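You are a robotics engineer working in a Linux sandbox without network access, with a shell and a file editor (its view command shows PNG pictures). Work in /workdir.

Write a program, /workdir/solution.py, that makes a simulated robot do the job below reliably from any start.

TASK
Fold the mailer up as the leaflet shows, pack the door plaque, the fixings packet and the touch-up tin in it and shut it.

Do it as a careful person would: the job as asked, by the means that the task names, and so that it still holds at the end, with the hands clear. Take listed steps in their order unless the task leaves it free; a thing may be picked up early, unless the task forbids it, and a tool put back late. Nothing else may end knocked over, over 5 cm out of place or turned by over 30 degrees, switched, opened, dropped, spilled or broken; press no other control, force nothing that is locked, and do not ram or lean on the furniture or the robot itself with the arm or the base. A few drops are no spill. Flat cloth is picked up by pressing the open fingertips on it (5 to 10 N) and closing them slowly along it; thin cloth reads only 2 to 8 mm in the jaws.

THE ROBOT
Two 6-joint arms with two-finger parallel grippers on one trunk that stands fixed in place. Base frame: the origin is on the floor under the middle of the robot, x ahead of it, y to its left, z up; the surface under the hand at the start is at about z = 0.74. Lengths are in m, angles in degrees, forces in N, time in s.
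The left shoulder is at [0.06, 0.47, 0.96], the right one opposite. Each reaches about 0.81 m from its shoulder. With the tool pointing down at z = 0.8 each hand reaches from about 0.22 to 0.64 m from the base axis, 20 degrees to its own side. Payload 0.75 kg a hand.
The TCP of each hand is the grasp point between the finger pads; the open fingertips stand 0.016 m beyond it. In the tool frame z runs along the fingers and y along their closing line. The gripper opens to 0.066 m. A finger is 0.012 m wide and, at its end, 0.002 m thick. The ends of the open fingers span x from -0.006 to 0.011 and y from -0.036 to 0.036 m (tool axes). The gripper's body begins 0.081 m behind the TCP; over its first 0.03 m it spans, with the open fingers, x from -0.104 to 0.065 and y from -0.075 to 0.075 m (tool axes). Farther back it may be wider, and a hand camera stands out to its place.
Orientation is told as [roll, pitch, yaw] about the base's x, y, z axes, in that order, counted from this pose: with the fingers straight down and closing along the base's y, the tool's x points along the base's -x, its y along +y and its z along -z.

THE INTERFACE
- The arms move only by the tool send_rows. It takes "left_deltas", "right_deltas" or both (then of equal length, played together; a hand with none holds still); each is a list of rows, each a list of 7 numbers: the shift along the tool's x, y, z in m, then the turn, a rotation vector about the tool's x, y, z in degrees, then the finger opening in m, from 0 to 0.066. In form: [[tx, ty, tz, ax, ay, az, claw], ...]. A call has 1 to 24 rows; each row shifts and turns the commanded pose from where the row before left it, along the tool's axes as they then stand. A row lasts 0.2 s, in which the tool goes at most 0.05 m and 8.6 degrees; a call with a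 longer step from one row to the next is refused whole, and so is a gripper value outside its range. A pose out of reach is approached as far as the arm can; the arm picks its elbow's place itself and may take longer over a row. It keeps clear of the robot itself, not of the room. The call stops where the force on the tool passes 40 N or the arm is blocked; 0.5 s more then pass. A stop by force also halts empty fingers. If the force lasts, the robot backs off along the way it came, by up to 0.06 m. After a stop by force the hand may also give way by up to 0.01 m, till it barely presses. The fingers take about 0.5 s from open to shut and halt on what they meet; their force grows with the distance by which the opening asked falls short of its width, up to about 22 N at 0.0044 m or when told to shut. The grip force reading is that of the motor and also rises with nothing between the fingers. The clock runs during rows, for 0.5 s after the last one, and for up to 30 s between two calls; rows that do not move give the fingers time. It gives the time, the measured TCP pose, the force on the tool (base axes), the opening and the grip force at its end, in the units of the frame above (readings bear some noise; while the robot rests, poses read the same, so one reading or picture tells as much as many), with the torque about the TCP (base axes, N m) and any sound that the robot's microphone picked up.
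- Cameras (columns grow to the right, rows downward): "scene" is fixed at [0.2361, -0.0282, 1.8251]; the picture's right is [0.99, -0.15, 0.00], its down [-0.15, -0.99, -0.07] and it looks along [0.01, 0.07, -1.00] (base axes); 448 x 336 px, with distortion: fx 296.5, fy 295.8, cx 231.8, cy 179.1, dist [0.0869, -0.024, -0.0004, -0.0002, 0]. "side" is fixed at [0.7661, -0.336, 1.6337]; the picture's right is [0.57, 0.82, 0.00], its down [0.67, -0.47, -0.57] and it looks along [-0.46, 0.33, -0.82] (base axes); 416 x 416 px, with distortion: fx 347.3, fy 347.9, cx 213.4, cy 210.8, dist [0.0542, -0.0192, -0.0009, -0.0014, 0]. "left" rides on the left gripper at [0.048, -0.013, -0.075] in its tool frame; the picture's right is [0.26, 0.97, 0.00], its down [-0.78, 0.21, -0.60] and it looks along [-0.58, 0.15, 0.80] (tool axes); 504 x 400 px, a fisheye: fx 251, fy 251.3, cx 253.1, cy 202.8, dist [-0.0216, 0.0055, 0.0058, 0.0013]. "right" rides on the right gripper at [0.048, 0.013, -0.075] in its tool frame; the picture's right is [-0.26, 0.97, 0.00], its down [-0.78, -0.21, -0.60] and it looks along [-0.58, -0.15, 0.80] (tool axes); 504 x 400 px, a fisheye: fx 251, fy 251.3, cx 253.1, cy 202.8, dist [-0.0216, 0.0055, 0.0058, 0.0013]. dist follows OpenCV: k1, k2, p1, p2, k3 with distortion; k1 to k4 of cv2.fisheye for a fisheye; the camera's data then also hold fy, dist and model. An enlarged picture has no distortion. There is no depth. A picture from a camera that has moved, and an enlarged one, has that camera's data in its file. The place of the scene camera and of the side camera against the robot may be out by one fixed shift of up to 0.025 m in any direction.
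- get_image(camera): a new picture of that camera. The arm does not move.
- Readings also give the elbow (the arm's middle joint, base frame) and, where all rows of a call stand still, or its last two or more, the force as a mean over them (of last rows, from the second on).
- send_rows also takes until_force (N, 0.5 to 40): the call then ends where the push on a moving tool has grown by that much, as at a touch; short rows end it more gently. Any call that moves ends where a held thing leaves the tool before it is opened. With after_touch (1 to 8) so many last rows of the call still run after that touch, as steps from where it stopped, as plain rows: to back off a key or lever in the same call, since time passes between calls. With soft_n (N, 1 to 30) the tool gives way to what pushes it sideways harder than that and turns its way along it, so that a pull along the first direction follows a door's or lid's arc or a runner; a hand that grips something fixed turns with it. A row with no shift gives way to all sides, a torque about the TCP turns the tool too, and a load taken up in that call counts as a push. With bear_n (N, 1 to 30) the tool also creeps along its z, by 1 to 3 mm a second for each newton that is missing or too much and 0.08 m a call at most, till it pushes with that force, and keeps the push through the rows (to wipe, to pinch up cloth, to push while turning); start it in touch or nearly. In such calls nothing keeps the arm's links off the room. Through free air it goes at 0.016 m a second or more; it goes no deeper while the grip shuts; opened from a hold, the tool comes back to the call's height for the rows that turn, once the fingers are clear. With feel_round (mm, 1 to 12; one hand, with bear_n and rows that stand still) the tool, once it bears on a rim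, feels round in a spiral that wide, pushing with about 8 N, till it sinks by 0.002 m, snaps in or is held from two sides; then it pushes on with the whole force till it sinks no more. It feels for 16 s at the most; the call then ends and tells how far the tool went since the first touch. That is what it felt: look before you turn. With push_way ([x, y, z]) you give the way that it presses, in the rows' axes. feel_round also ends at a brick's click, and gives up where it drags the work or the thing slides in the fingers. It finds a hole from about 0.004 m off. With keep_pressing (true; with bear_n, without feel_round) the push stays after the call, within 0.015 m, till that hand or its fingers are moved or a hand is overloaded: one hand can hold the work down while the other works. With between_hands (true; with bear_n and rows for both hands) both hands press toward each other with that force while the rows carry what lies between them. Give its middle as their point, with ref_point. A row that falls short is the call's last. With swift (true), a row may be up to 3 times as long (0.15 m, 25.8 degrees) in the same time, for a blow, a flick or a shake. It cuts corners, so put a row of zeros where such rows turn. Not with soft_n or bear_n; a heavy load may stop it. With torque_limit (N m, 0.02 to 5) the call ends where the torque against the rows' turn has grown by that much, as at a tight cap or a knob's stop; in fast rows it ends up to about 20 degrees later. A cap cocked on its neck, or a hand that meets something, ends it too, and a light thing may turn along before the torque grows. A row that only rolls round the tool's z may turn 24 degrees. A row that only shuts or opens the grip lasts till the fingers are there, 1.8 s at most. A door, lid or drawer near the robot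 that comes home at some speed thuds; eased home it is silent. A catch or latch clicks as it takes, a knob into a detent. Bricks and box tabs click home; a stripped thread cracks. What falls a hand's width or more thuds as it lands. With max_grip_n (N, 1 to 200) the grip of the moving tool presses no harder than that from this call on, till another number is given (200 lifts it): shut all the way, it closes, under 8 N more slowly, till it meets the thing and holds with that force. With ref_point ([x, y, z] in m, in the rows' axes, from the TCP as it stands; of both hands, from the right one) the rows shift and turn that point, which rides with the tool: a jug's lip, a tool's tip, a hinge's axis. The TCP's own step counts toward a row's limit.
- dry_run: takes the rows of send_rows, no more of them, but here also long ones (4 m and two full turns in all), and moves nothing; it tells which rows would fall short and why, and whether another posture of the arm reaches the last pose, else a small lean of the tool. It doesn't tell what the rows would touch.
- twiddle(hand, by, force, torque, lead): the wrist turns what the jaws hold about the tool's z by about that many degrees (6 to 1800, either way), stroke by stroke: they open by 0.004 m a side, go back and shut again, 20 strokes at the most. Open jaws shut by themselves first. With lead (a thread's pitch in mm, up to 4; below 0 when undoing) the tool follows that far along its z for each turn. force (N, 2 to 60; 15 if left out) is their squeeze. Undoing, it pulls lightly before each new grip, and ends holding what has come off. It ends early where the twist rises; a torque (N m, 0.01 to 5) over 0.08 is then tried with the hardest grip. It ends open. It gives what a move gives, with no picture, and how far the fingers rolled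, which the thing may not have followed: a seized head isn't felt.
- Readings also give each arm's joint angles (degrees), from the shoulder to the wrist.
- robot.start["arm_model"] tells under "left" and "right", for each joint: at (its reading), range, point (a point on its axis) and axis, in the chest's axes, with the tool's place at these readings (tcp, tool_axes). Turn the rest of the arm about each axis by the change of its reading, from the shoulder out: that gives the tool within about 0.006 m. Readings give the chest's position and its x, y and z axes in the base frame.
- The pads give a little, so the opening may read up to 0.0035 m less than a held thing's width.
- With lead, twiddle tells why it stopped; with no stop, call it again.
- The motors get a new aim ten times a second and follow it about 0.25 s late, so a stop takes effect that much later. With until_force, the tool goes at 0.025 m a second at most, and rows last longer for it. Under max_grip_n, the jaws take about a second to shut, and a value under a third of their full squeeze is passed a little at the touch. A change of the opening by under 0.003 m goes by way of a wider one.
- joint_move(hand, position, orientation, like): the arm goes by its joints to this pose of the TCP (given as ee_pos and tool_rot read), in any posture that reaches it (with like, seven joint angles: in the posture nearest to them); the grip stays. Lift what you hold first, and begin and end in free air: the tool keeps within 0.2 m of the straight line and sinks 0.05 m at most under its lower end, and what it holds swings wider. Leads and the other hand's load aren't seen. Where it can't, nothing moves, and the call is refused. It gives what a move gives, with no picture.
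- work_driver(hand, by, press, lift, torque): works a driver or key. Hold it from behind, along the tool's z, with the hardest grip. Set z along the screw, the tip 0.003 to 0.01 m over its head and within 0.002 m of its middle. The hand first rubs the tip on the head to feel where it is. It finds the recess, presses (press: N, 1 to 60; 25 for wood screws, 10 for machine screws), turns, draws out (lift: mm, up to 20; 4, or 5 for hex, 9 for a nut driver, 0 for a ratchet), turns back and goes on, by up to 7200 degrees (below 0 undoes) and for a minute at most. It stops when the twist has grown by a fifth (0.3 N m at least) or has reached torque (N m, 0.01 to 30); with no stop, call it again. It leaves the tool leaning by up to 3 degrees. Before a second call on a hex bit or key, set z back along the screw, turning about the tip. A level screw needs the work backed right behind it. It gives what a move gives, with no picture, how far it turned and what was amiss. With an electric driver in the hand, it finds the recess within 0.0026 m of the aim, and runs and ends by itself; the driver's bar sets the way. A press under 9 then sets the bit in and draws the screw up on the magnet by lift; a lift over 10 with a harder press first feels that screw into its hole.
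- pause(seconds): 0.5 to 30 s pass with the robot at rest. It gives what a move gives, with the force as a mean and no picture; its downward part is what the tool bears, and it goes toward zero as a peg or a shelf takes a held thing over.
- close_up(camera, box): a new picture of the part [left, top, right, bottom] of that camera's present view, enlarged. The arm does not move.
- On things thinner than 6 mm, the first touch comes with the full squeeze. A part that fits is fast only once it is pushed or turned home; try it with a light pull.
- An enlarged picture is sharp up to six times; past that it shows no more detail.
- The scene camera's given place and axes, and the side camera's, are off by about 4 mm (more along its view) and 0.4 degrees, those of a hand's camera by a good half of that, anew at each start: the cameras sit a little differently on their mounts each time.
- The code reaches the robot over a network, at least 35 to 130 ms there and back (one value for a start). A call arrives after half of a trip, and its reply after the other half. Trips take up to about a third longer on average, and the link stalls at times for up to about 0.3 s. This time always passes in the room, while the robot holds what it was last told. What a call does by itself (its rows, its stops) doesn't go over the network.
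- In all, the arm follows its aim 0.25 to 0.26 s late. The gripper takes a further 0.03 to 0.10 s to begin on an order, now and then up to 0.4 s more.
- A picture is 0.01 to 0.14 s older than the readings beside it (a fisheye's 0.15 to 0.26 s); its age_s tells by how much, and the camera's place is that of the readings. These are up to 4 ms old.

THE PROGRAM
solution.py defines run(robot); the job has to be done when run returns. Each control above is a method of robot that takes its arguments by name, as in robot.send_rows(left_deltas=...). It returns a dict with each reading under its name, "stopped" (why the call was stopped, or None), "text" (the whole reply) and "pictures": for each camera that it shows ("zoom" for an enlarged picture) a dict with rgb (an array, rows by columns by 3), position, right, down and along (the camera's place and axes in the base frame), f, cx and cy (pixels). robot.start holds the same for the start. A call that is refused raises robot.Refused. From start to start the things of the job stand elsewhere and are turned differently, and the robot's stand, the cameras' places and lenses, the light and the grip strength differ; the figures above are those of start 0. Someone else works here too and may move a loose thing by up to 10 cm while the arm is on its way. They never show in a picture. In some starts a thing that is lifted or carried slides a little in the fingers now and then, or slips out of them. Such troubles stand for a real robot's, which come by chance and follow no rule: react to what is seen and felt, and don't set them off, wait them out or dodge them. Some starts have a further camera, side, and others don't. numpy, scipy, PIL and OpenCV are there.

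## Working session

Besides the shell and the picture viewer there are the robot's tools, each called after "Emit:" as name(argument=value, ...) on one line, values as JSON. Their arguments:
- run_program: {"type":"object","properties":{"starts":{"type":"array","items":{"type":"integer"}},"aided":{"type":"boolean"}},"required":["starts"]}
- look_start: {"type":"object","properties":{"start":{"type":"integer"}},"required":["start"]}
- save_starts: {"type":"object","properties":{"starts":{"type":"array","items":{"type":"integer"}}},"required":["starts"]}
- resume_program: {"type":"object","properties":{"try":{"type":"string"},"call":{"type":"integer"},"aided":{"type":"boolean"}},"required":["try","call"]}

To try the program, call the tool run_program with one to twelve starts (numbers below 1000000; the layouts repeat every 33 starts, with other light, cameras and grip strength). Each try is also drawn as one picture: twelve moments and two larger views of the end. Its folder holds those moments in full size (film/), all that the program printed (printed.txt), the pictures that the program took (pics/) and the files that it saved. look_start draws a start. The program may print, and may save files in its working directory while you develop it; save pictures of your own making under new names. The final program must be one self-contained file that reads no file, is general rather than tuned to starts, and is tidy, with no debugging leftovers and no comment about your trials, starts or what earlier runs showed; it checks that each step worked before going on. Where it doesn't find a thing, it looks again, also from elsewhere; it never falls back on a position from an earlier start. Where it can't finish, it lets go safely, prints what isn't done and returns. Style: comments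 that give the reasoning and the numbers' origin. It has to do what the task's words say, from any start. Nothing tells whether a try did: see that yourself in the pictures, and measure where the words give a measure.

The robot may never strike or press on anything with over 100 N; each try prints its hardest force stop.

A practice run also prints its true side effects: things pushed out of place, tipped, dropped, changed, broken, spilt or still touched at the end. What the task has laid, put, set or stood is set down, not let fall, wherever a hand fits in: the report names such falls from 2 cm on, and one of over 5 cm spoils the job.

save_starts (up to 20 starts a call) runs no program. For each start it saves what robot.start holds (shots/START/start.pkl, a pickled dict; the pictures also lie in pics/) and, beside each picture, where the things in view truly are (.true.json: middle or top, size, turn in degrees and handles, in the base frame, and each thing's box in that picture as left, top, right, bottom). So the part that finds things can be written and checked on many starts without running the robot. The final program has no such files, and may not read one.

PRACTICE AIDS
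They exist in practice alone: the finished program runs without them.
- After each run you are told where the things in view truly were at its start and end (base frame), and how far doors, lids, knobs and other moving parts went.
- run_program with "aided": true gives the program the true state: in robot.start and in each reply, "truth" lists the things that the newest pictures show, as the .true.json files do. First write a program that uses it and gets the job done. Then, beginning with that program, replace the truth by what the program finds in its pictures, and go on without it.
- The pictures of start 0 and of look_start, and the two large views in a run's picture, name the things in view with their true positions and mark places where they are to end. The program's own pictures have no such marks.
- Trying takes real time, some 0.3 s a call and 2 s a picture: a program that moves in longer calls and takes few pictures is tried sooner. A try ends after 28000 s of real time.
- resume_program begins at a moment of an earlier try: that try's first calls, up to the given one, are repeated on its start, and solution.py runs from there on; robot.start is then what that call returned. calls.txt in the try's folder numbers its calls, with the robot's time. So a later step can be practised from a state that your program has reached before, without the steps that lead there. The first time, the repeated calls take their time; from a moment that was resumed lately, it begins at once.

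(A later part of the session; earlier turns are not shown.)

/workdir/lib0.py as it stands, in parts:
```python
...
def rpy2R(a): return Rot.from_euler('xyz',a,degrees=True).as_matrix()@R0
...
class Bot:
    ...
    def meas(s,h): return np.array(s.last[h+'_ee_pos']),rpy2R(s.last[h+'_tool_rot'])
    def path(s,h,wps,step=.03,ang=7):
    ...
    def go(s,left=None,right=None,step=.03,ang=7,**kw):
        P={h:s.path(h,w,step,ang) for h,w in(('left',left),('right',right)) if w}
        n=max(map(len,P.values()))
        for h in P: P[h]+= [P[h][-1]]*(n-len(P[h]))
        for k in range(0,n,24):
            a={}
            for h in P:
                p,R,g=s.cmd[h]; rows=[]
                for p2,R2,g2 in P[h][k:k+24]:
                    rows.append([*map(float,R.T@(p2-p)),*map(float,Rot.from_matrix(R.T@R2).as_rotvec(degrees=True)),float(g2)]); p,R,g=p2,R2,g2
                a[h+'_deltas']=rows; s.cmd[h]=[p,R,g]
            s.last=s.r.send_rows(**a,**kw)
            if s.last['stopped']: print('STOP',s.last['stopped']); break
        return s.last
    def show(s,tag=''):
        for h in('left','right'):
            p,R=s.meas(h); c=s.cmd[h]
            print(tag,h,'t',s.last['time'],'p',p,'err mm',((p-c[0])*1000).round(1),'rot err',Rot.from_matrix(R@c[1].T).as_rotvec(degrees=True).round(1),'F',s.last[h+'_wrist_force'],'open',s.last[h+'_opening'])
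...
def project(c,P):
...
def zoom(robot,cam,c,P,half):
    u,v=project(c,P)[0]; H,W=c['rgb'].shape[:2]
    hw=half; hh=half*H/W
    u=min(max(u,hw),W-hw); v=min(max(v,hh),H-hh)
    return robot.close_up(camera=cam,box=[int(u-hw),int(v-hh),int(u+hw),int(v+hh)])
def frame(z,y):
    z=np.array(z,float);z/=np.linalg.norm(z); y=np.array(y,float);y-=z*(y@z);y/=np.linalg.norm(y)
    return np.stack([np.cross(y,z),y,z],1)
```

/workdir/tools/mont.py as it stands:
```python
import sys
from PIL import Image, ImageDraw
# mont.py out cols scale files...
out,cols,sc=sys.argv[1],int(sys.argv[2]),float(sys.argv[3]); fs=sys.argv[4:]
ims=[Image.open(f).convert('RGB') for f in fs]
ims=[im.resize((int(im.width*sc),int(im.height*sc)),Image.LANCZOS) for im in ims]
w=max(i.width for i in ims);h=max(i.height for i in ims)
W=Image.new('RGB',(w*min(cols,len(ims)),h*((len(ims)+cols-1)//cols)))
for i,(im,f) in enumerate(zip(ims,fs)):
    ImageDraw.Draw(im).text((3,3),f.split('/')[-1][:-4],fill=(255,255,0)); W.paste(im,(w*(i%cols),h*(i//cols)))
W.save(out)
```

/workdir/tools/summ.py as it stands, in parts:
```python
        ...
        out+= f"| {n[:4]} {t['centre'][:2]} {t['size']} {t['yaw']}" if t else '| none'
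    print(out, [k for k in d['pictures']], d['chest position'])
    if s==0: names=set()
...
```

Emit:
run_program(starts=[27])

```text
start 27: the program ran to its end; ended at 13 s after 13 calls; force stops 0; side effects: none; picture: runs/005_start27/film.png
truly, at the start (base frame, m): mailer middle [0.324, -0.002, 0.741], turned -87.0 degrees; door plaque middle [0.3, 0.336, 0.748], turned 127.0 degrees; mailer inside top [0.328, -0.002, 0.743], turned -87.0 degrees; fixings packet middle [0.381, -0.291, 0.748], turned 132.0 degrees; touch-up tin middle [0.486, -0.314, 0.748], turned -162.0 degrees; mailer left back ear middle [0.403, 0.116, 0.741], turned to 0.0 degrees (shut 90.0, open 0.0); mailer left lid wing middle [0.49, 0.112, 0.741], turned to 0.0 degrees (shut 90.0, open 0.0); mailer left outer wall middle [0.317, 0.124, 0.741], turned to -0.0 degrees (shut 90.0, open 0.0); mailer left wall top middle [0.316, 0.16, 0.741], turned to 0.0 degrees (shut 90.0, open 0.0); mailer back wall middle [0.41, 0.002, 0.741], turned to -0.0 degrees (shut 90.0, open 0.0); mailer left inner wall middle [0.314, 0.195, 0.741], turned to 0.0 degrees (shut 90.0, open 0.0); mailer lid middle [0.495, 0.006, 0.741], turned to -0.0 degrees (shut 90.0, open 0.0); mailer left front ear middle [0.233, 0.107, 0.741], turned to -0.0 degrees (shut 90.0, open 0.0); mailer tuck flap middle [0.576, 0.011, 0.741], turned to -0.0 degrees (shut 90.0, open 0.0); mailer front wall middle [0.238, -0.006, 0.741], turned to 0.0 degrees (shut 90.0, open 0.0); mailer right back ear middle [0.414, -0.111, 0.741], turned to 0.0 degrees (shut 90.0, open 0.0)
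truly, at the end (base frame, m): mailer middle [0.324, -0.002, 0.741], turned -87.0 degrees; door plaque middle [0.3, 0.336, 0.748], turned 127.0 degrees; mailer inside top [0.328, -0.002, 0.743], turned -87.0 degrees; fixings packet middle [0.381, -0.291, 0.748], turned 132.0 degrees; touch-up tin middle [0.486, -0.314, 0.748], turned -162.0 degrees; mailer right inner wall middle [0.334, -0.199, 0.741], turned to 0.0 degrees (shut 90.0, open 0.0); mailer right wall top middle [0.332, -0.164, 0.741], turned to 0.0 degrees (shut 90.0, open 0.0); mailer right outer wall middle [0.33, -0.128, 0.741], turned to -0.0 degrees (shut 90.0, open 0.0); mailer right front ear middle [0.244, -0.12, 0.741], turned to -0.0 degrees (shut 90.0, open 0.0); mailer left back ear middle [0.403, 0.116, 0.741], turned to 0.0 degrees (shut 90.0, open 0.0); mailer back wall middle [0.41, 0.002, 0.741], turned to -0.0 degrees (shut 90.0, open 0.0); mailer left lid wing middle [0.49, 0.112, 0.741], turned to 0.0 degrees (shut 90.0, open 0.0); mailer lid middle [0.495, 0.006, 0.741], turned to -0.0 degrees (shut 90.0, open 0.0); mailer left outer wall middle [0.317, 0.124, 0.741], turned to -0.0 degrees (shut 90.0, open 0.0); mailer right back ear middle [0.414, -0.111, 0.741], turned to 0.0 degrees (shut 90.0, open 0.0); mailer left wall top middle [0.316, 0.16, 0.741], turned to 0.0 degrees (shut 90.0, open 0.0)
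truly, parts that move: mailer left back ear turns from 90 (shut) to 0 (open) degrees: 0 at the start, 0 to 0 on the way, 0 at the end; mailer left lid wing turns from 90 (shut) to 0 (open) degrees: 0 at the start, 0 to 0 on the way, 0 at the end; mailer left outer wall turns from 90 (shut) to 0 (open) degrees: -0 at the start, -0 to -0 on the way, -0 at the end; mailer left wall top turns from 90 (shut) to 0 (open) degrees: 0 at the start, 0 to 0 on the way, 0 at the end; mailer back wall turns from 90 (shut) to 0 (open) degrees: -0 at the start, -0 to -0 on the way, -0 at the end; mailer left inner wall turns from 90 (shut) to 0 (open) degrees: 0 at the start, 0 to 0 on the way, 0 at the end; mailer lid turns from 90 (shut) to 0 (open) degrees: -0 at the start, -0 to -0 on the way, -0 at the end; mailer left front ear turns from 90 (shut) to 0 (open) degrees: -0 at the start, -0 to -0 on the way, -0 at the end
[0.0855 0.0653 1.7376]
[[ 0.4962  0.6594  0.5648]
 [-0.0208  0.6594 -0.7515]
 [-0.868   0.3611  0.3409]] [133.3506 -60.2227 177.5964]
 left t 6.4 p [0.4288 0.094  1.0898] err mm [-21.2  44.  -10.2] rot err [ 3.3 16.   8.3] F [-13.0, 5.3, 2.6] open 0.0662
 right t 6.4 p [ 0.3    -0.3505  0.9988] err mm [ 0.  -0.5 -1.2] rot err [-0.2  0.4  0.2] F [7.3, 4.5, 1.3] open 0.0662
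 left t 8.5 p [0.4292 0.0938 1.0911] err mm [-20.8  43.8  -8.9] rot err [ 2.8 15.5  8.3] F [-10.3, 2.9, 3.3] open 0.0001
 right t 8.5 p [ 0.2999 -0.3506  0.9987] err mm [-0.1 -0.6 -1.3] rot err [-0.2  0.4  0.2] F [6.2, 5.1, 1.0] open 0.0662
 left t 12.5 p [0.4307 0.0933 1.0912] err mm [-19.3  43.3  -8.8] rot err [ 2.4 15.9  8.1] F [-11.5, 3.3, 1.5] open 0.0001
 right t 12.5 p [ 0.2998 -0.3507  0.9988] err mm [-0.2 -0.7 -1.2] rot err [-0.2  0.4  0.1] F [6.8, 3.8, 0.3] open 0.0662
```

```bash
cd /workdir; ls runs/005_start27 geo.pkl; python3 tools/mont.py view/a.png 3 1.1 $(ls runs/005_start27/pics/*.png | tail -n +5)
```

```text
runs/005_start27:
calls.txt
film
film.png
geo.pkl
pics
printed.txt
solution.pyls: cannot access 'geo.pkl': No such file or directory
```

View /workdir/view/a.png

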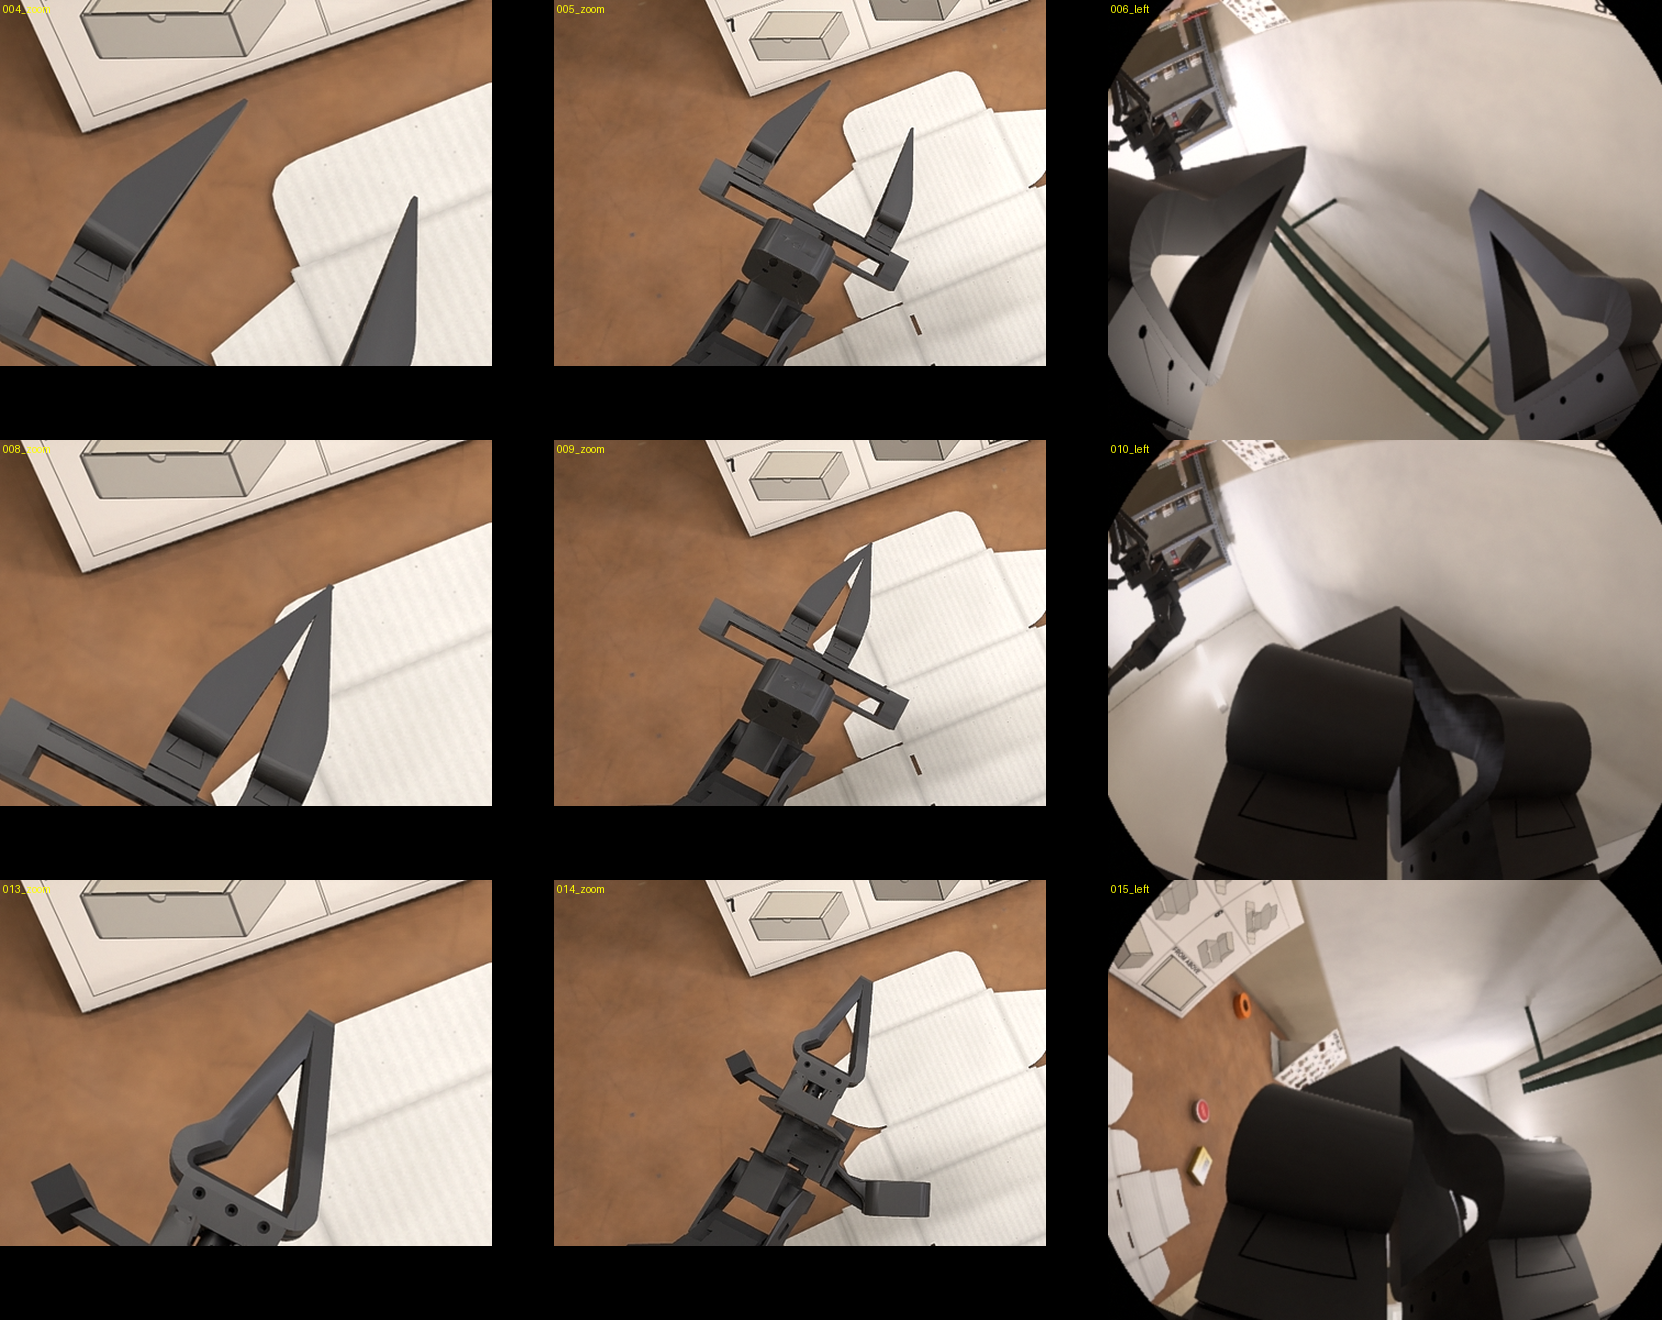

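```bash
cd /workdir; cat > tools/rect.py <<'E'
import sys; sys.path.insert(0,'/workdir')
from lib0 import *
import json
def loadpic(f):
    c=json.load(open(f[:-4]+'.json')); c={k:(np.array(v) if isinstance(v,list) else v) for k,v in c.items()}
    c['rgb']=cv2.imread(f)[:,:,::-1].copy(); return c
def rectify(c,o,ax,ay,xr,yr,ppm,grid=10,lab=20):
    xs=np.arange(xr[0],xr[1],1/ppm); ys=np.arange(yr[1],yr[0],-1/ppm)
    X,Y=np.meshgrid(xs,ys); P=o+(X.reshape(-1,1)*ax+Y.reshape(-1,1)*ay)/1000
    uv=project(c,P).astype(np.float32).reshape(*X.shape,2)
    im=cv2.remap(c['rgb'],uv[...,0],uv[...,1],cv2.INTER_CUBIC)
    if grid:
      ov=im.copy()
      for x in range(int(np.ceil(xr[0]/grid))*grid,int(xr[1]),grid):
        u=int(round((x-xr[0])*ppm)); cv2.line(ov,(u,0),(u,len(ys)),(0,255,255) if x%50 else (0,0,255),1)
        if x%lab==0: cv2.putText(im,str(x),(u,12),0,.4,(255,0,255)); cv2.putText(ov,str(x),(u,12),0,.4,(255,0,255))
      for y in range(int(np.ceil(yr[0]/grid))*grid,int(yr[1]),grid):
        v=int(round((yr[1]-y)*ppm)); cv2.line(ov,(0,v),(len(xs),v),(0,255,255) if y%50 else (0,0,255),1)
        if y%lab==0: cv2.putText(im,str(y),(0,v),0,.4,(255,0,255)); cv2.putText(ov,str(y),(0,v),0,.4,(255,0,255))
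      im=cv2.addWeighted(im,.7,ov,.3,0)
    return im
E
cat > /tmp/a.py <<'E'
import sys; sys.path.insert(0,'/workdir/tools')
from rect import *
import pickle
L=pickle.load(open('runs/005_start27/geo.pkl','rb'))
ims=[]
for i,a in((1,1),(4,1),(7,0)):
    (p,R),c=L[i]; c['rgb']=np.clip((c['rgb']/255.)**.6*255,0,255).astype(np.uint8)
    ims.append(rectify(c,p,R[:,a],R[:,2],(-120,90) if a==0 else (-90,90),(-220,40),3.2))
cv2.imwrite('view/a.png',np.hstack(ims)[:,:,::-1])
E
python3 /tmp/a.py
```

```text
(no output)
```

View /workdir/view/a.png

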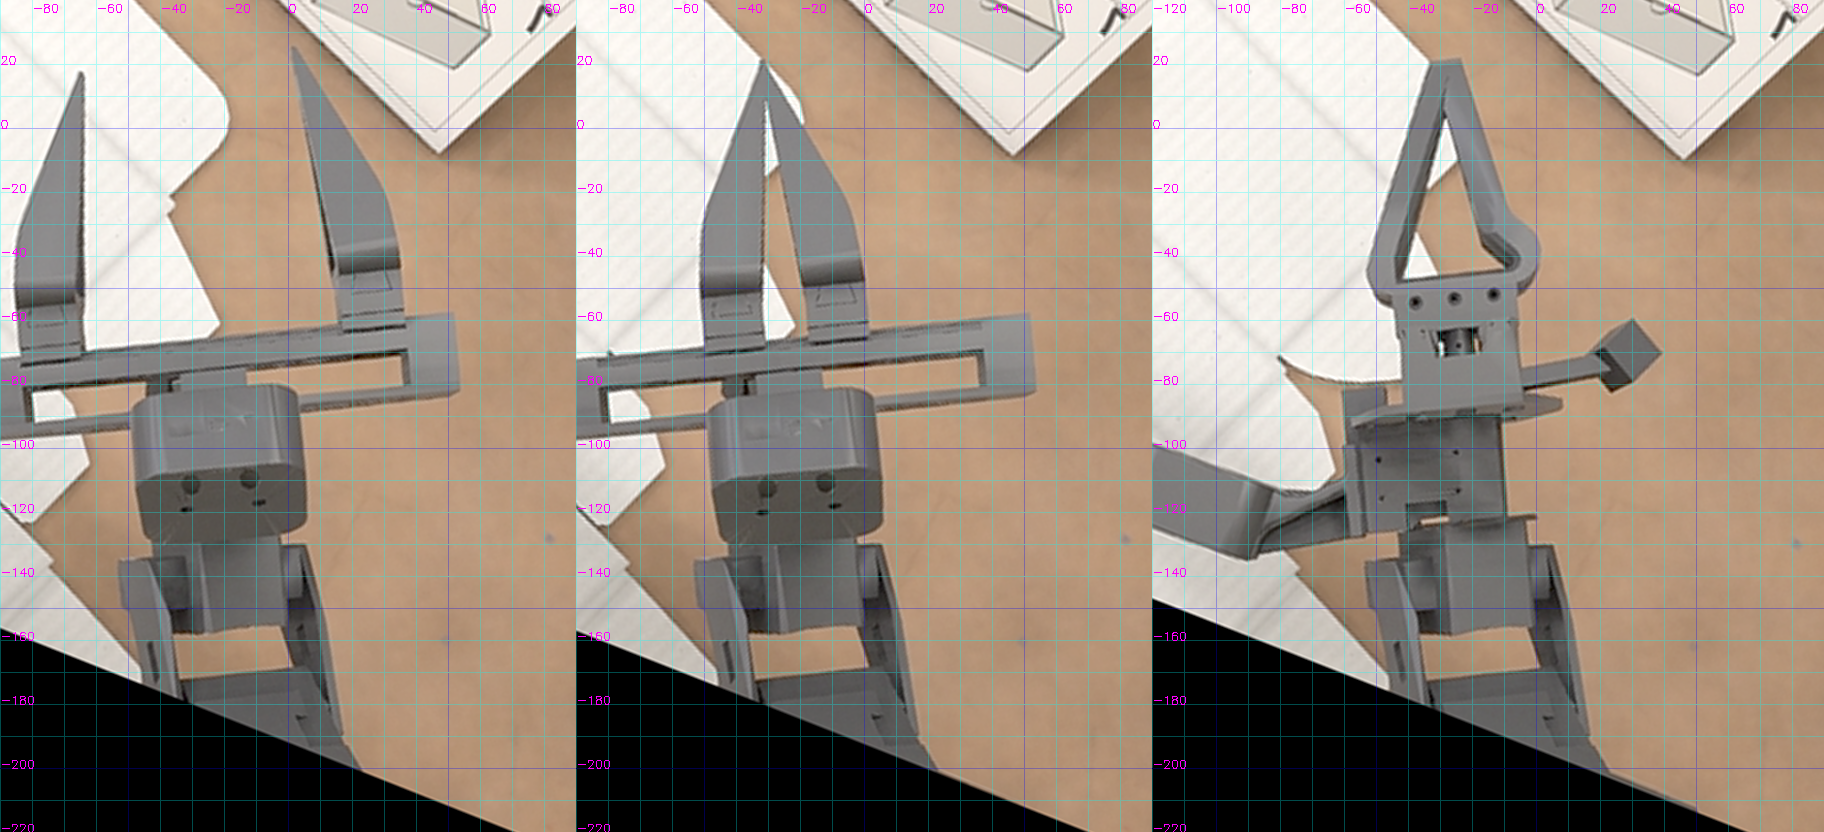

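```bash
cd /workdir; cat > /tmp/a.py <<'E'
import sys; sys.path.insert(0,'/workdir/tools')
from rect import *
yaw=np.radians(-87); ax=np.array([np.cos(yaw),np.sin(yaw),0]); ay=np.array([-ax[1],ax[0],0]); o=np.array([.324,-.002,.743])
im=None
for n in (4,5,6,7,8):
    c=loadpic(f'runs/004_start27/pics/00{n}_zoom.png')
    r=rectify(c,o,ax,ay,(-270,270),(-150,310),3,grid=0)
    if im is None: im=r
    else:
        m=cv2.erode((r.max(2)>0).astype(np.uint8),np.ones((9,9)))>0; im[m]=r[m]
g=im[...,2].astype(float); m=(g>140).astype(np.uint8)
cs,_=cv2.findContours(m,cv2.RETR_CCOMP,cv2.CHAIN_APPROX_NONE)
cs=sorted(cs,key=cv2.contourArea)[::-1]
def mm(c): c=c.reshape(-1,2)/3; return np.stack([c[:,0]-270,310-c[:,1]],1)
slots=[mm(c) for c in cs if 400<cv2.contourArea(c)<1200]
for s in slots: print(s.mean(0),s.min(0),s.max(0))
slots=[s for s in slots if abs(s.mean(0)[1])<60 and abs(s.mean(0)[0])<130]
ce=np.mean([s.mean(0) for s in slots],0); print(ce)
big=[c for c in cs if cv2.pointPolygonTest(c,(810,900),False)>0][0]
P=mm(cv2.approxPolyDP(big,2.2,True))-ce
print(P.round(1).tolist())
cv2.imwrite('view/a.png',im[:,:,::-1])
E
python3 /tmp/a.py
```

```text
[-88.5305  31.8333] [-91.3333  20.    ] [-85.6667  43.6667]
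[-88.7566 -23.7669] [-91.3333 -35.6667] [-86.     -12.3333]
[82.1035 31.0828] [79.3333 19.6667] [84.6667 42.6667]
[ 81.8116 -24.5859] [ 79. -36.] [ 84.3333 -13.    ]
[-3.343   3.6408]
[[25.7, 277.4], [21.0, 278.4], [-54.3, 278.0], [-62.0, 276.4], [-69.0, 271.4], [-73.3, 264.7], [-75.0, 256.7], [-75.0, 221.0], [-80.3, 219.7], [-80.0, 214.4], [-134.7, 194.4], [-134.7, 163.7], [-126.0, 151.0], [-116.3, 139.4], [-107.0, 131.0], [-93.0, 123.0], [-81.3, 120.7], [-80.3, 118.0], [-87.7, 117.4], [-88.0, 115.7], [-90.3, 114.7], [-112.3, 113.7], [-136.0, 100.4], [-137.0, 61.4], [-133.3, 57.4], [-88.3, 57.0], [-88.3, 53.4], [-92.3, 53.0], [-97.0, 54.7], [-155.3, 54.7], [-156.0, 50.4], [-161.3, 50.4], [-160.0, 49.4], [-161.0, 39.0], [-159.7, 37.0], [-159.7, 28.7], [-160.7, 26.4], [-160.3, 17.4], [-161.7, 10.0], [-163.0, 28.4], [-162.0, 50.4], [-223.7, 48.0], [-223.7, 39.0], [-227.0, 36.7], [-225.0, 36.7], [-225.0, 21.0], [-226.7, 21.4], [-226.7, 24.4], [-226.7, 20.7], [-223.7, 18.0], [-224.0, -16.6], [-227.0, -19.0], [-225.7, -18.6], [-225.0, -20.0], [-225.0, -34.3], [-226.0, -35.3], [-227.0, -33.0], [-227.0, -35.0], [-224.0, -37.6], [-224.0, -46.3], [-158.7, -49.3], [-155.7, -50.3], [-156.0, -53.6], [-97.3, -54.0], [-93.0, -52.6], [-88.3, -53.6], [-88.7, -56.0], [-90.3, -56.6], [-133.7, -56.3], [-137.3, -60.0], [-137.3, -98.6], [-113.7, -112.6], [-89.0, -114.3], [-89.0, -116.3], [-11.3, -116.6], [-10.3, -112.0], [-6.3, -107.6], [0.0, -106.0], [6.0, -108.3], [8.7, -111.0], [11.0, -117.0], [88.0, -117.3], [89.3, -115.0], [112.3, -113.6], [137.0, -99.3], [137.0, -61.0], [133.3, -57.0], [89.0, -57.0], [89.0, -54.0], [92.3, -53.3], [97.7, -55.0], [155.7, -55.3], [156.3, -51.0], [223.7, -48.0], [223.7, -39.3], [227.0, -36.3], [227.0, -21.0], [224.0, -18.6], [223.7, -17.0], [224.0, 16.4],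 [227.0, 18.4], [227.3, 35.0], [224.0, 37.7], [223.7, 46.7], [157.0, 49.4], [156.3, 53.7], [97.7, 54.0], [92.7, 52.4], [89.3, 53.0], [89.7, 56.0], [134.0, 56.0], [137.7, 59.7], [137.7, 98.7], [113.3, 113.0], [90.0, 114.4], [88.3, 117.0], [81.7, 117.4], [82.0, 120.0], [90.0, 120.7], [97.3, 123.4], [109.3, 130.7], [118.3, 139.0], [127.7, 150.0], [136.3, 162.7], [136.3, 193.4], [83.0, 212.7], [82.0, 214.7], [82.3, 219.0], [77.3, 220.0], [76.7, 221.7], [77.0, 254.0]]
```

View /workdir/view/a.png

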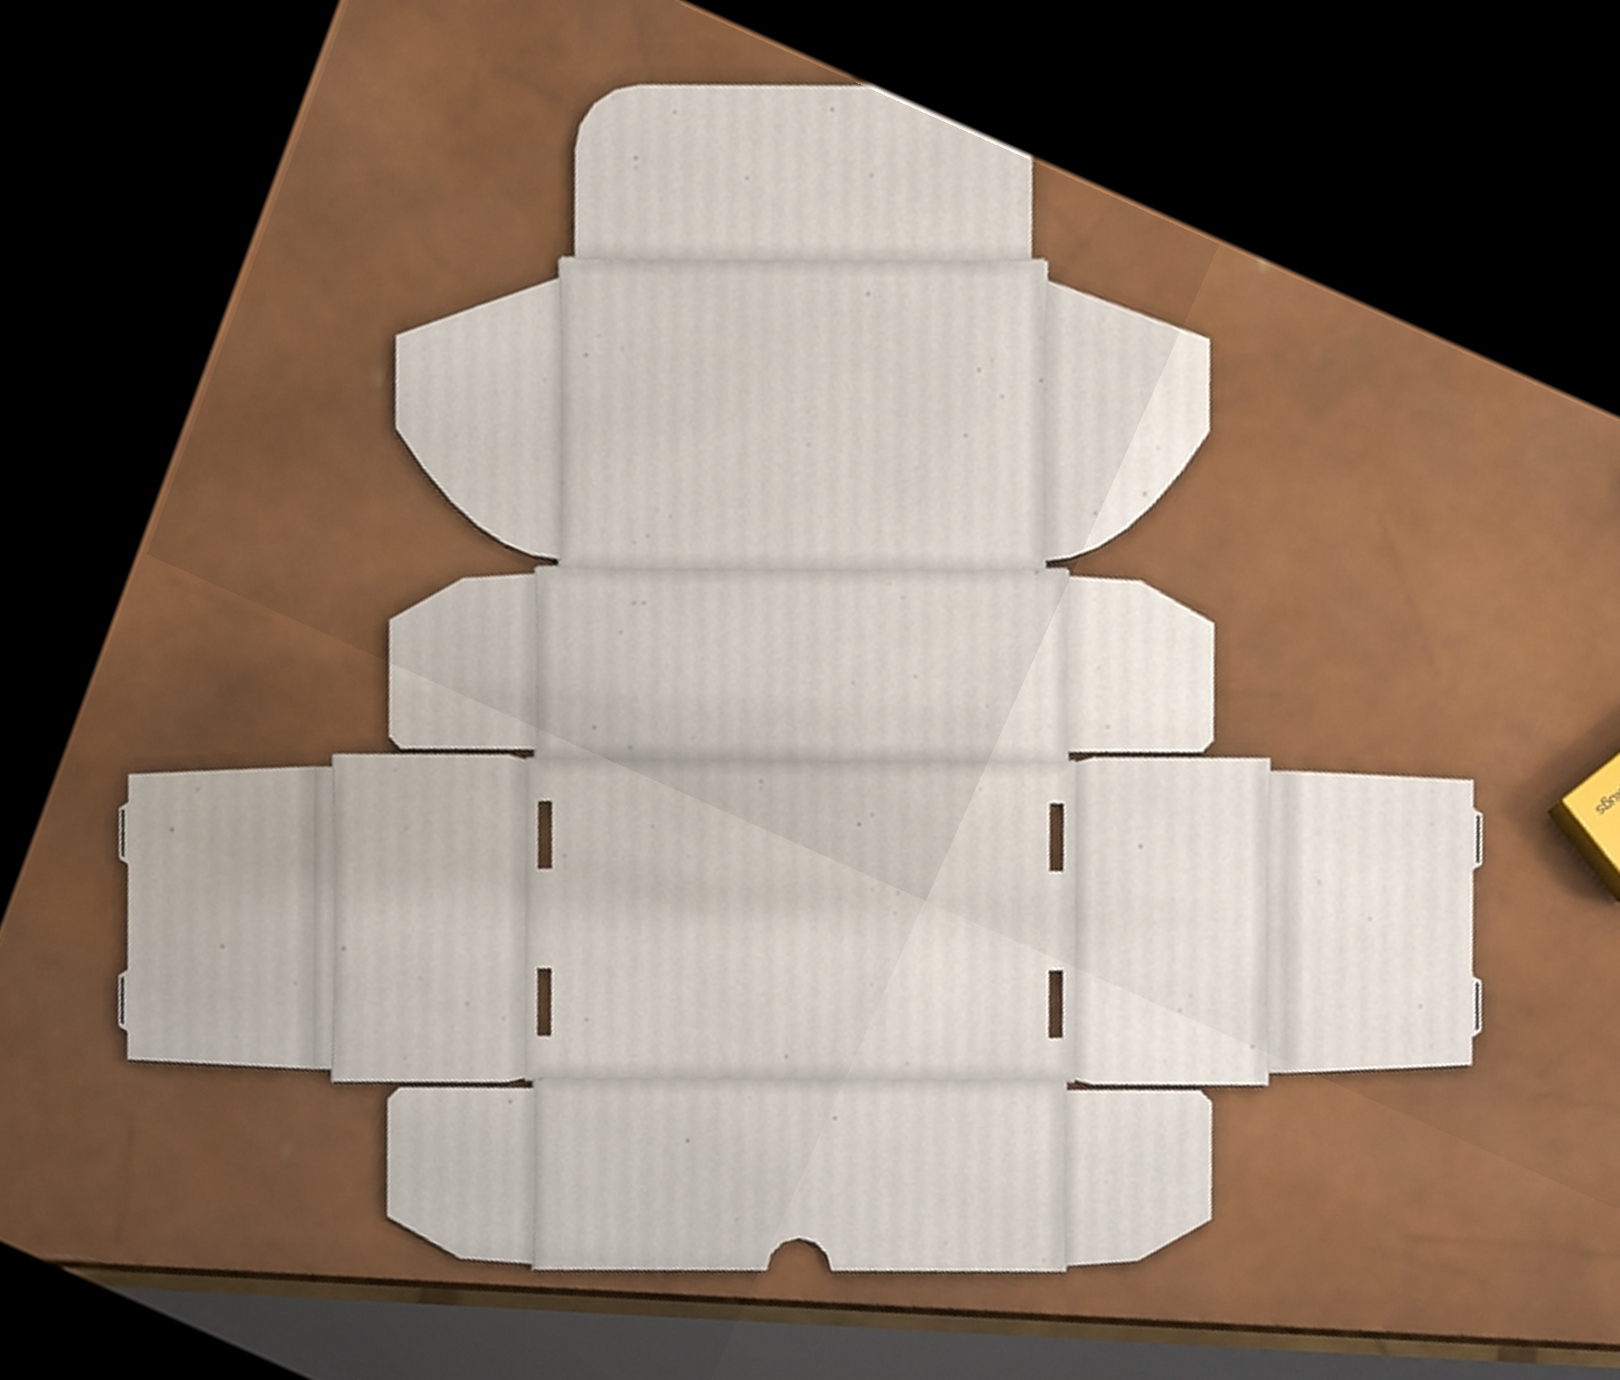

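```bash
cd /workdir; cat >> lib0.py <<'E'
def truth(r):
    return {t['name']:t for t in r.get('truth',[])}
def angs(r):
    T=truth(r); o=[]
    for n in sorted(T):
        if 'now' in T[n] and abs(T[n]['now'])>.4: o.append(f"{''.join(w[0] if w in('left','right','front','back') and len(n.split())>3 else w[:5] for w in n.split()[1:])}={T[n]['now']}")
    m=T.get('mailer',{})
    return f"{m.get('centre')} {m.get('yaw')} t{m.get('tilt')} "+' '.join(o)
class MF:
    def __init__(s,r):
        m=truth(r)['mailer']; s.o=np.array([*m['centre'][:2],.740]); s.R=Rot.from_euler('z',m['yaw'],degrees=True).as_matrix()
    def p(s,x,y,z): return s.o+s.R@np.array([x,y,z])/1000
    def inv(s,p): return s.R.T@(p-s.o)*1000
    def pose(s,tip,z,y,g=0,finger=0):
        R=s.R@frame(z,y)
        return (s.p(*tip)-R@np.array([0,finger*g/2,.016]),R,g)
    def tip(s,b,h,finger=0):
        p,R=b.meas(h); return s.inv(p+R@np.array([0,finger*b.last[h+'_opening']/2,.016])).round(1)
E
cat > solution.py <<'E'
import sys; sys.path.insert(0,'/workdir')
from lib0 import *
def run(robot):
    b=Bot(robot); M=MF(robot.start); sd=robot.start['pictures']['side']
    dn=[0,0,-1]; yl=[-1,0,0]
    a=np.radians(40); z=[-np.sin(a),0,-np.cos(a)]; g=.04
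    def rep(tag): print(tag,b.last['time'],'L',M.tip(b,'left'),b.last['left_wrist_force'],'R',M.tip(b,'right',-1),b.last['right_wrist_force'],angs(b.last))
    b.go(left=[M.pose((-20,0,150),dn,yl)],right=[M.pose((245,0,120),z,yl,g,-1)]); robot.get_image(camera='scene')
    b.go(left=[M.pose((-20,0,20),dn,yl)],right=[M.pose((245,0,20),z,yl,g,-1)],step=.015); rep('pre')
    for h in(10,3,-3,-9,-15):
        b.go(left=[M.pose((-20,0,h),dn,yl)],right=[M.pose((245,0,max(h,-9)),z,yl,g,-1)],step=.004); rep(h)
    robot.get_image(camera='right')
    for x in(235,230,226,222,218,214):
        b.go(right=[M.pose((x,0,-7),z,yl,g,-1)],step=.003); rep(x)
    robot.get_image(camera='right'); zoom(robot,'side',sd,M.p(220,0,10),40)
    for x,h in((214,-2),(214,3),(214,8),(213,14),(211,20),(205,30),(195,45),(180,60)):
        b.go(right=[M.pose((x,0,h),z,yl,g,-1)],step=.003); rep((x,h))
        if h in(14,60): robot.get_image(camera='right'); zoom(robot,'side',sd,M.p(180,0,30),50)
    b.go(right=[M.pose((260,0,80),z,yl,g,-1)]); robot.get_image(camera='scene'); b.go(right=[(None,None)]); rep('off')
E
```

```text
(no output)
```

Emit:
run_program(starts=[27], aided=true)

```text
start 27: the program ran to its end; ended at 29 s after 32 calls; force stops 1, the hardest at 43 N; side effects: none; picture: runs/006_start27/film.png
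truly, at the start (base frame, m): mailer middle [0.324, -0.002, 0.741], turned -87.0 degrees; door plaque middle [0.3, 0.336, 0.748], turned 127.0 degrees; mailer inside top [0.328, -0.002, 0.743], turned -87.0 degrees; fixings packet middle [0.381, -0.291, 0.748], turned 132.0 degrees; touch-up tin middle [0.486, -0.314, 0.748], turned -162.0 degrees; mailer left back ear middle [0.403, 0.116, 0.741], turned to 0.0 degrees (shut 90.0, open 0.0); mailer left lid wing middle [0.49, 0.112, 0.741], turned to 0.0 degrees (shut 90.0, open 0.0); mailer left outer wall middle [0.317, 0.124, 0.741], turned to -0.0 degrees (shut 90.0, open 0.0); mailer left wall top middle [0.316, 0.16, 0.741], turned to 0.0 degrees (shut 90.0, open 0.0); mailer back wall middle [0.41, 0.002, 0.741], turned to -0.0 degrees (shut 90.0, open 0.0); mailer left inner wall middle [0.314, 0.195, 0.741], turned to 0.0 degrees (shut 90.0, open 0.0); mailer lid middle [0.495, 0.006, 0.741], turned to -0.0 degrees (shut 90.0, open 0.0); mailer left front ear middle [0.233, 0.107, 0.741], turned to -0.0 degrees (shut 90.0, open 0.0); mailer tuck flap middle [0.576, 0.011, 0.741], turned to -0.0 degrees (shut 90.0, open 0.0); mailer front wall middle [0.238, -0.006, 0.741], turned to 0.0 degrees (shut 90.0, open 0.0); mailer right back ear middle [0.414, -0.111, 0.741], turned to 0.0 degrees (shut 90.0, open 0.0)
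truly, at the end (base frame, m): mailer middle [0.325, -0.001, 0.742], turned -88.0 degrees; door plaque middle [0.3, 0.336, 0.748], turned 127.0 degrees; mailer inside top [0.329, -0.001, 0.743], turned -88.0 degrees; fixings packet middle [0.385, -0.289, 0.748], turned 131.0 degrees; touch-up tin middle [0.486, -0.314, 0.748], turned -162.0 degrees; mailer back wall middle [0.412, 0.002, 0.742], turned to -0.0 degrees (shut 90.0, open 0.0); mailer front wall middle [0.239, -0.005, 0.742], turned to 0.1 degrees (shut 90.0, open 0.0); mailer left outer wall middle [0.32, 0.125, 0.742], turned to 0.0 degrees (shut 90.0, open 0.0); mailer right inner wall middle [0.333, -0.198, 0.742], turned to -0.0 degrees (shut 90.0, open 0.0); mailer left back ear middle [0.406, 0.116, 0.742], turned to 0.0 degrees (shut 90.0, open 0.0); mailer left front ear middle [0.236, 0.109, 0.742], turned to 0.0 degrees (shut 90.0, open 0.0); mailer right outer wall middle [0.33, -0.127, 0.742], turned to 0.0 degrees (shut 90.0, open 0.0); mailer right back ear middle [0.415, -0.112, 0.742], turned to 0.0 degrees (shut 90.0, open 0.0); mailer right wall top middle [0.332, -0.163, 0.742], turned to 0.0 degrees (shut 90.0, open 0.0); mailer left wall top middle [0.319, 0.16, 0.742], turned to -0.0 degrees (shut 90.0, open 0.0); mailer right front ear middle [0.245, -0.118, 0.742], turned to 0.0 degrees (shut 90.0, open 0.0)
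truly, parts that move: mailer left back ear turns from 90 (shut) to 0 (open) degrees: 0 at the start, 0 to 0 on the way, 0 at the end; mailer left lid wing turns from 90 (shut) to 0 (open) degrees: 0 at the start, 0 to 0 on the way, 0 at the end; mailer left outer wall turns from 90 (shut) to 0 (open) degrees: -0 at the start, -0 to 0.1 on the way, 0 at the end; mailer left wall top turns from 90 (shut) to 0 (open) degrees: 0 at the start, 0 to 0 on the way, -0 at the end; mailer back wall turns from 90 (shut) to 0 (open) degrees: -0 at the start, -0 to -0 on the way, -0 at the end; mailer left inner wall turns from 90 (shut) to 0 (open) degrees: 0 at the start, 0 to 0 on the way, 0 at the end; mailer lid turns from 90 (shut) to 0 (open) degrees: -0 at the start, -0 to -0 on the way, -0 at the end; mailer left front ear turns from 90 (shut) to 0 (open) degrees: -0 at the start, -0 to -0 on the way, 0 at the end
] [1.3, -4.2, 5.1] R [243.    0.9   8. ] [-5.5, -1.7, 6.6] [0.324, -0.002, 0.741] -87.0 t0 
-3 7.6 L [-16.5   2.2   8. ] [2.5, -4.3, 8.8] R [242.3   1.6   4. ] [-11.1, -5.0, 14.8] [0.324, -0.002, 0.741] -87.0 t0 
-9 8.6 L [-16.2   2.7   7.7] [-2.6, 4.5, 16.7] R [240.5   4.1   3.6] [-12.9, -6.8, 25.5] [0.324, -0.003, 0.741] -87.0 t0 
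-15 9.6 L [-15.    3.3   7.5] [-5.0, 8.7, 22.2] R [240.2   4.8   3.6] [-11.8, -6.8, 22.6] [0.325, -0.004, 0.741] -87.0 t0 
235 11.1 L [-14.4   3.6   7.6] [-5.5, 8.9, 22.2] R [231.5   0.8   0.9] [-9.7, -3.8, 11.8] [0.325, -0.004, 0.741] -87.0 t0 
230 12.0 L [-14.3   3.7   7.4] [-5.7, 8.3, 21.2] R [231.3   0.9   0.7] [-12.7, -16.0, 20.6] [0.325, -0.004, 0.741] -87.0 t0 
226 13.0 L [-14.3   3.8   7.4] [-5.6, 8.1, 20.7] R [231.1   1.5   0.5] [-14.5, -24.0, 27.2] [0.325, -0.005, 0.741] -87.0 t0 
STOP stopped in row 2 (right hand): the force on the tool passed its limit at 43 N (the readings are from after the stop); the commanded pose is now the measured one
222 14.0 L [-14.5   3.5   7.9] [-4.6, 8.1, 1.8] R [231.2   1.    0.8] [-3.5, -2.8, 3.0] [0.325, -0.005, 0.741] -87.0 t0 
218 15.0 L [-14.4   3.6   8.1] [-3.8, 6.1, 0.4] R [231.1   1.    0.9] [-6.9, -11.0, 6.8] [0.325, -0.005, 0.741] -87.0 t0 
214 16.0 L [-14.3   3.6   8.1] [-3.2, 4.8, 0.2] R [230.8   1.1   0.8] [-7.9, -17.6, 14.2] [0.325, -0.005, 0.741] -87.0 t0 
(214, -2) 17.1 L [-14.4   3.8   8.2] [-2.5, 5.7, 1.8] R [225.3  -0.9   1.3] [-3.1, -2.1, -2.8] [0.325, -0.001, 0.742] -88.0 t0 
(214, 3) 18.1 L [-14.3   3.8   8.3] [-3.0, 4.8, 0.3] R [226.   -1.9   2.5] [4.2, 2.4, -9.5] [0.325, -0.001, 0.742] -88.0 t0 
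(214, 8) 19.1 L [-14.2   3.9   8.3] [-1.5, 3.7, 0.4] R [225.5  -0.8   8.4] [6.6, 3.1, -10.3] [0.325, -0.001, 0.742] -88.0 t0 
(213, 14) 20.2 L [-14.2   3.9   8.3] [-2.7, 3.1, 0.5] R [224.9  -0.8  13.9] [4.7, 1.7, -9.1] [0.325, -0.001, 0.742] -88.0 t0 
(211, 20) 21.6 L [-14.1   3.9   8.3] [-2.4, 3.4, -0.1] R [223.3  -1.   20.1] [5.1, 1.8, -9.1] [0.325, -0.001, 0.742] -88.0 t0 
(205, 30) 23.0 L [-14.1   3.9   8.4] [-2.3, 3.2, 0.2] R [218.9  -2.9  28.7] [-0.7, -1.0, -8.5] [0.325, -0.001, 0.742] -88.0 t0 
(195, 45) 24.9 L [-14.    4.    8.4] [-1.2, 2.5, 0.5] R [209.1  -3.6  43.5] [-1.3, -1.3, -8.8] [0.325, -0.001, 0.742] -88.0 t0 
(180, 60) 27.1 L [-14.    4.    8.4] [-0.8, 1.5, -0.2] R [193.3  -3.8  57.6] [-0.6, -2.4, -8.6] [0.325, -0.001, 0.742] -88.0 t0 
off 29.3 L [-14.    4.    8.3] [-1.3, 2.5, 0.0] R [269.4   1.5  82.3] [9.8, 4.8, -8.3] [0.325, -0.001, 0.742] -88.0 t0
```

```bash
cd /workdir; python3 tools/mont.py view/a.png 3 1 $(ls runs/006_start27/pics/*.png | tail -n +6 | head -6)
```

```text
(no output)
```

View /workdir/view/a.png

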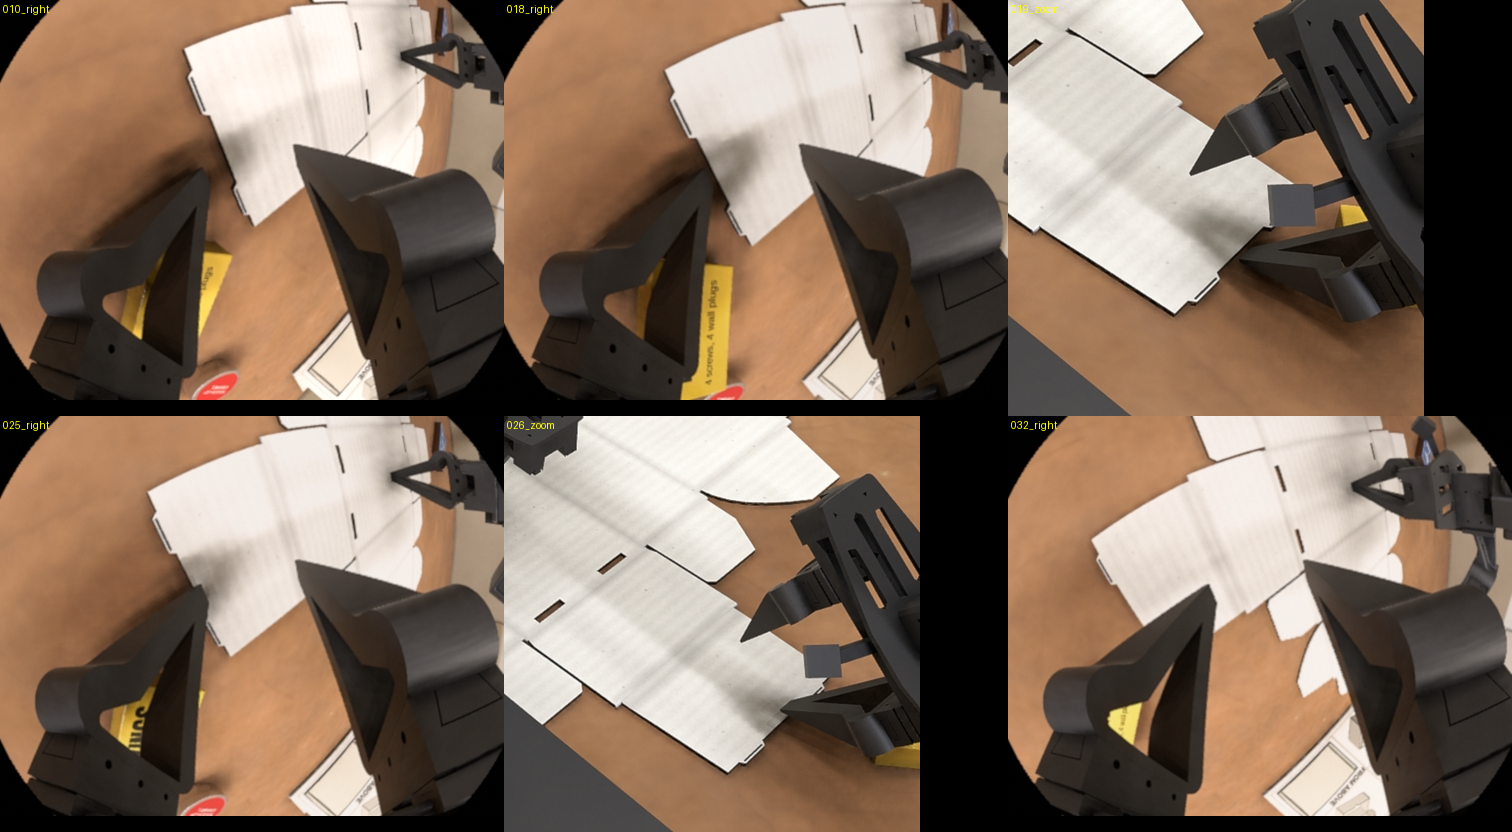

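```bash
cd /workdir; python3 - <<'E'
s=open('lib0.py').read()
s=s.replace("""            if s.last['stopped']: print('STOP',s.last['stopped']); break""","""            if s.last['stopped']:
                print('STOP',s.last['stopped'])
                if 'measured one' in s.last['stopped']:
                    for h in s.cmd: s.cmd[h][:2]=s.meas(h)
                break""")
open('lib0.py','w').write(s)
E
cat > solution.py <<'E'
import sys; sys.path.insert(0,'/workdir')
from lib0 import *
import pickle
def run(robot):
    b=Bot(robot); M=MF(robot.start); rng=np.random.default_rng(1); log=[]
    for i in range(45):
        W={}
        for h,sg in(('left',1),('right',-1)):
            p=np.array([rng.uniform(.28,.5),sg*rng.uniform(.11,.22),rng.uniform(.83,.95)])
            yaw=-sg*rng.uniform(-30,110); 
            R=Rot.from_rotvec(np.radians([-sg*rng.uniform(-10,40),rng.uniform(-25,25),0])).as_matrix()@rpy2R([0,0,0])@Rot.from_euler('z',-yaw,degrees=True).as_matrix()
            if abs(yaw)>45: p[1]+=sg*.04
            W[h]=[(p,R,.066),(None,None),(None,None),(None,None)]
        try: r=b.go(**W,step=.04,ang=8)
        except robot.Refused as e: print('refused',e); continue
        e={k:v for k,v in r.items() if k not in('pictures','text')}; e['cmd']={h:list(b.cmd[h]) for h in b.cmd}
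        for h in W: e[h]=robot.get_image(camera=h)['pictures'][h]
        log.append(e)
    pickle.dump((robot.start,log),open('cal.pkl','wb'))
E
```

```text
(no output)
```

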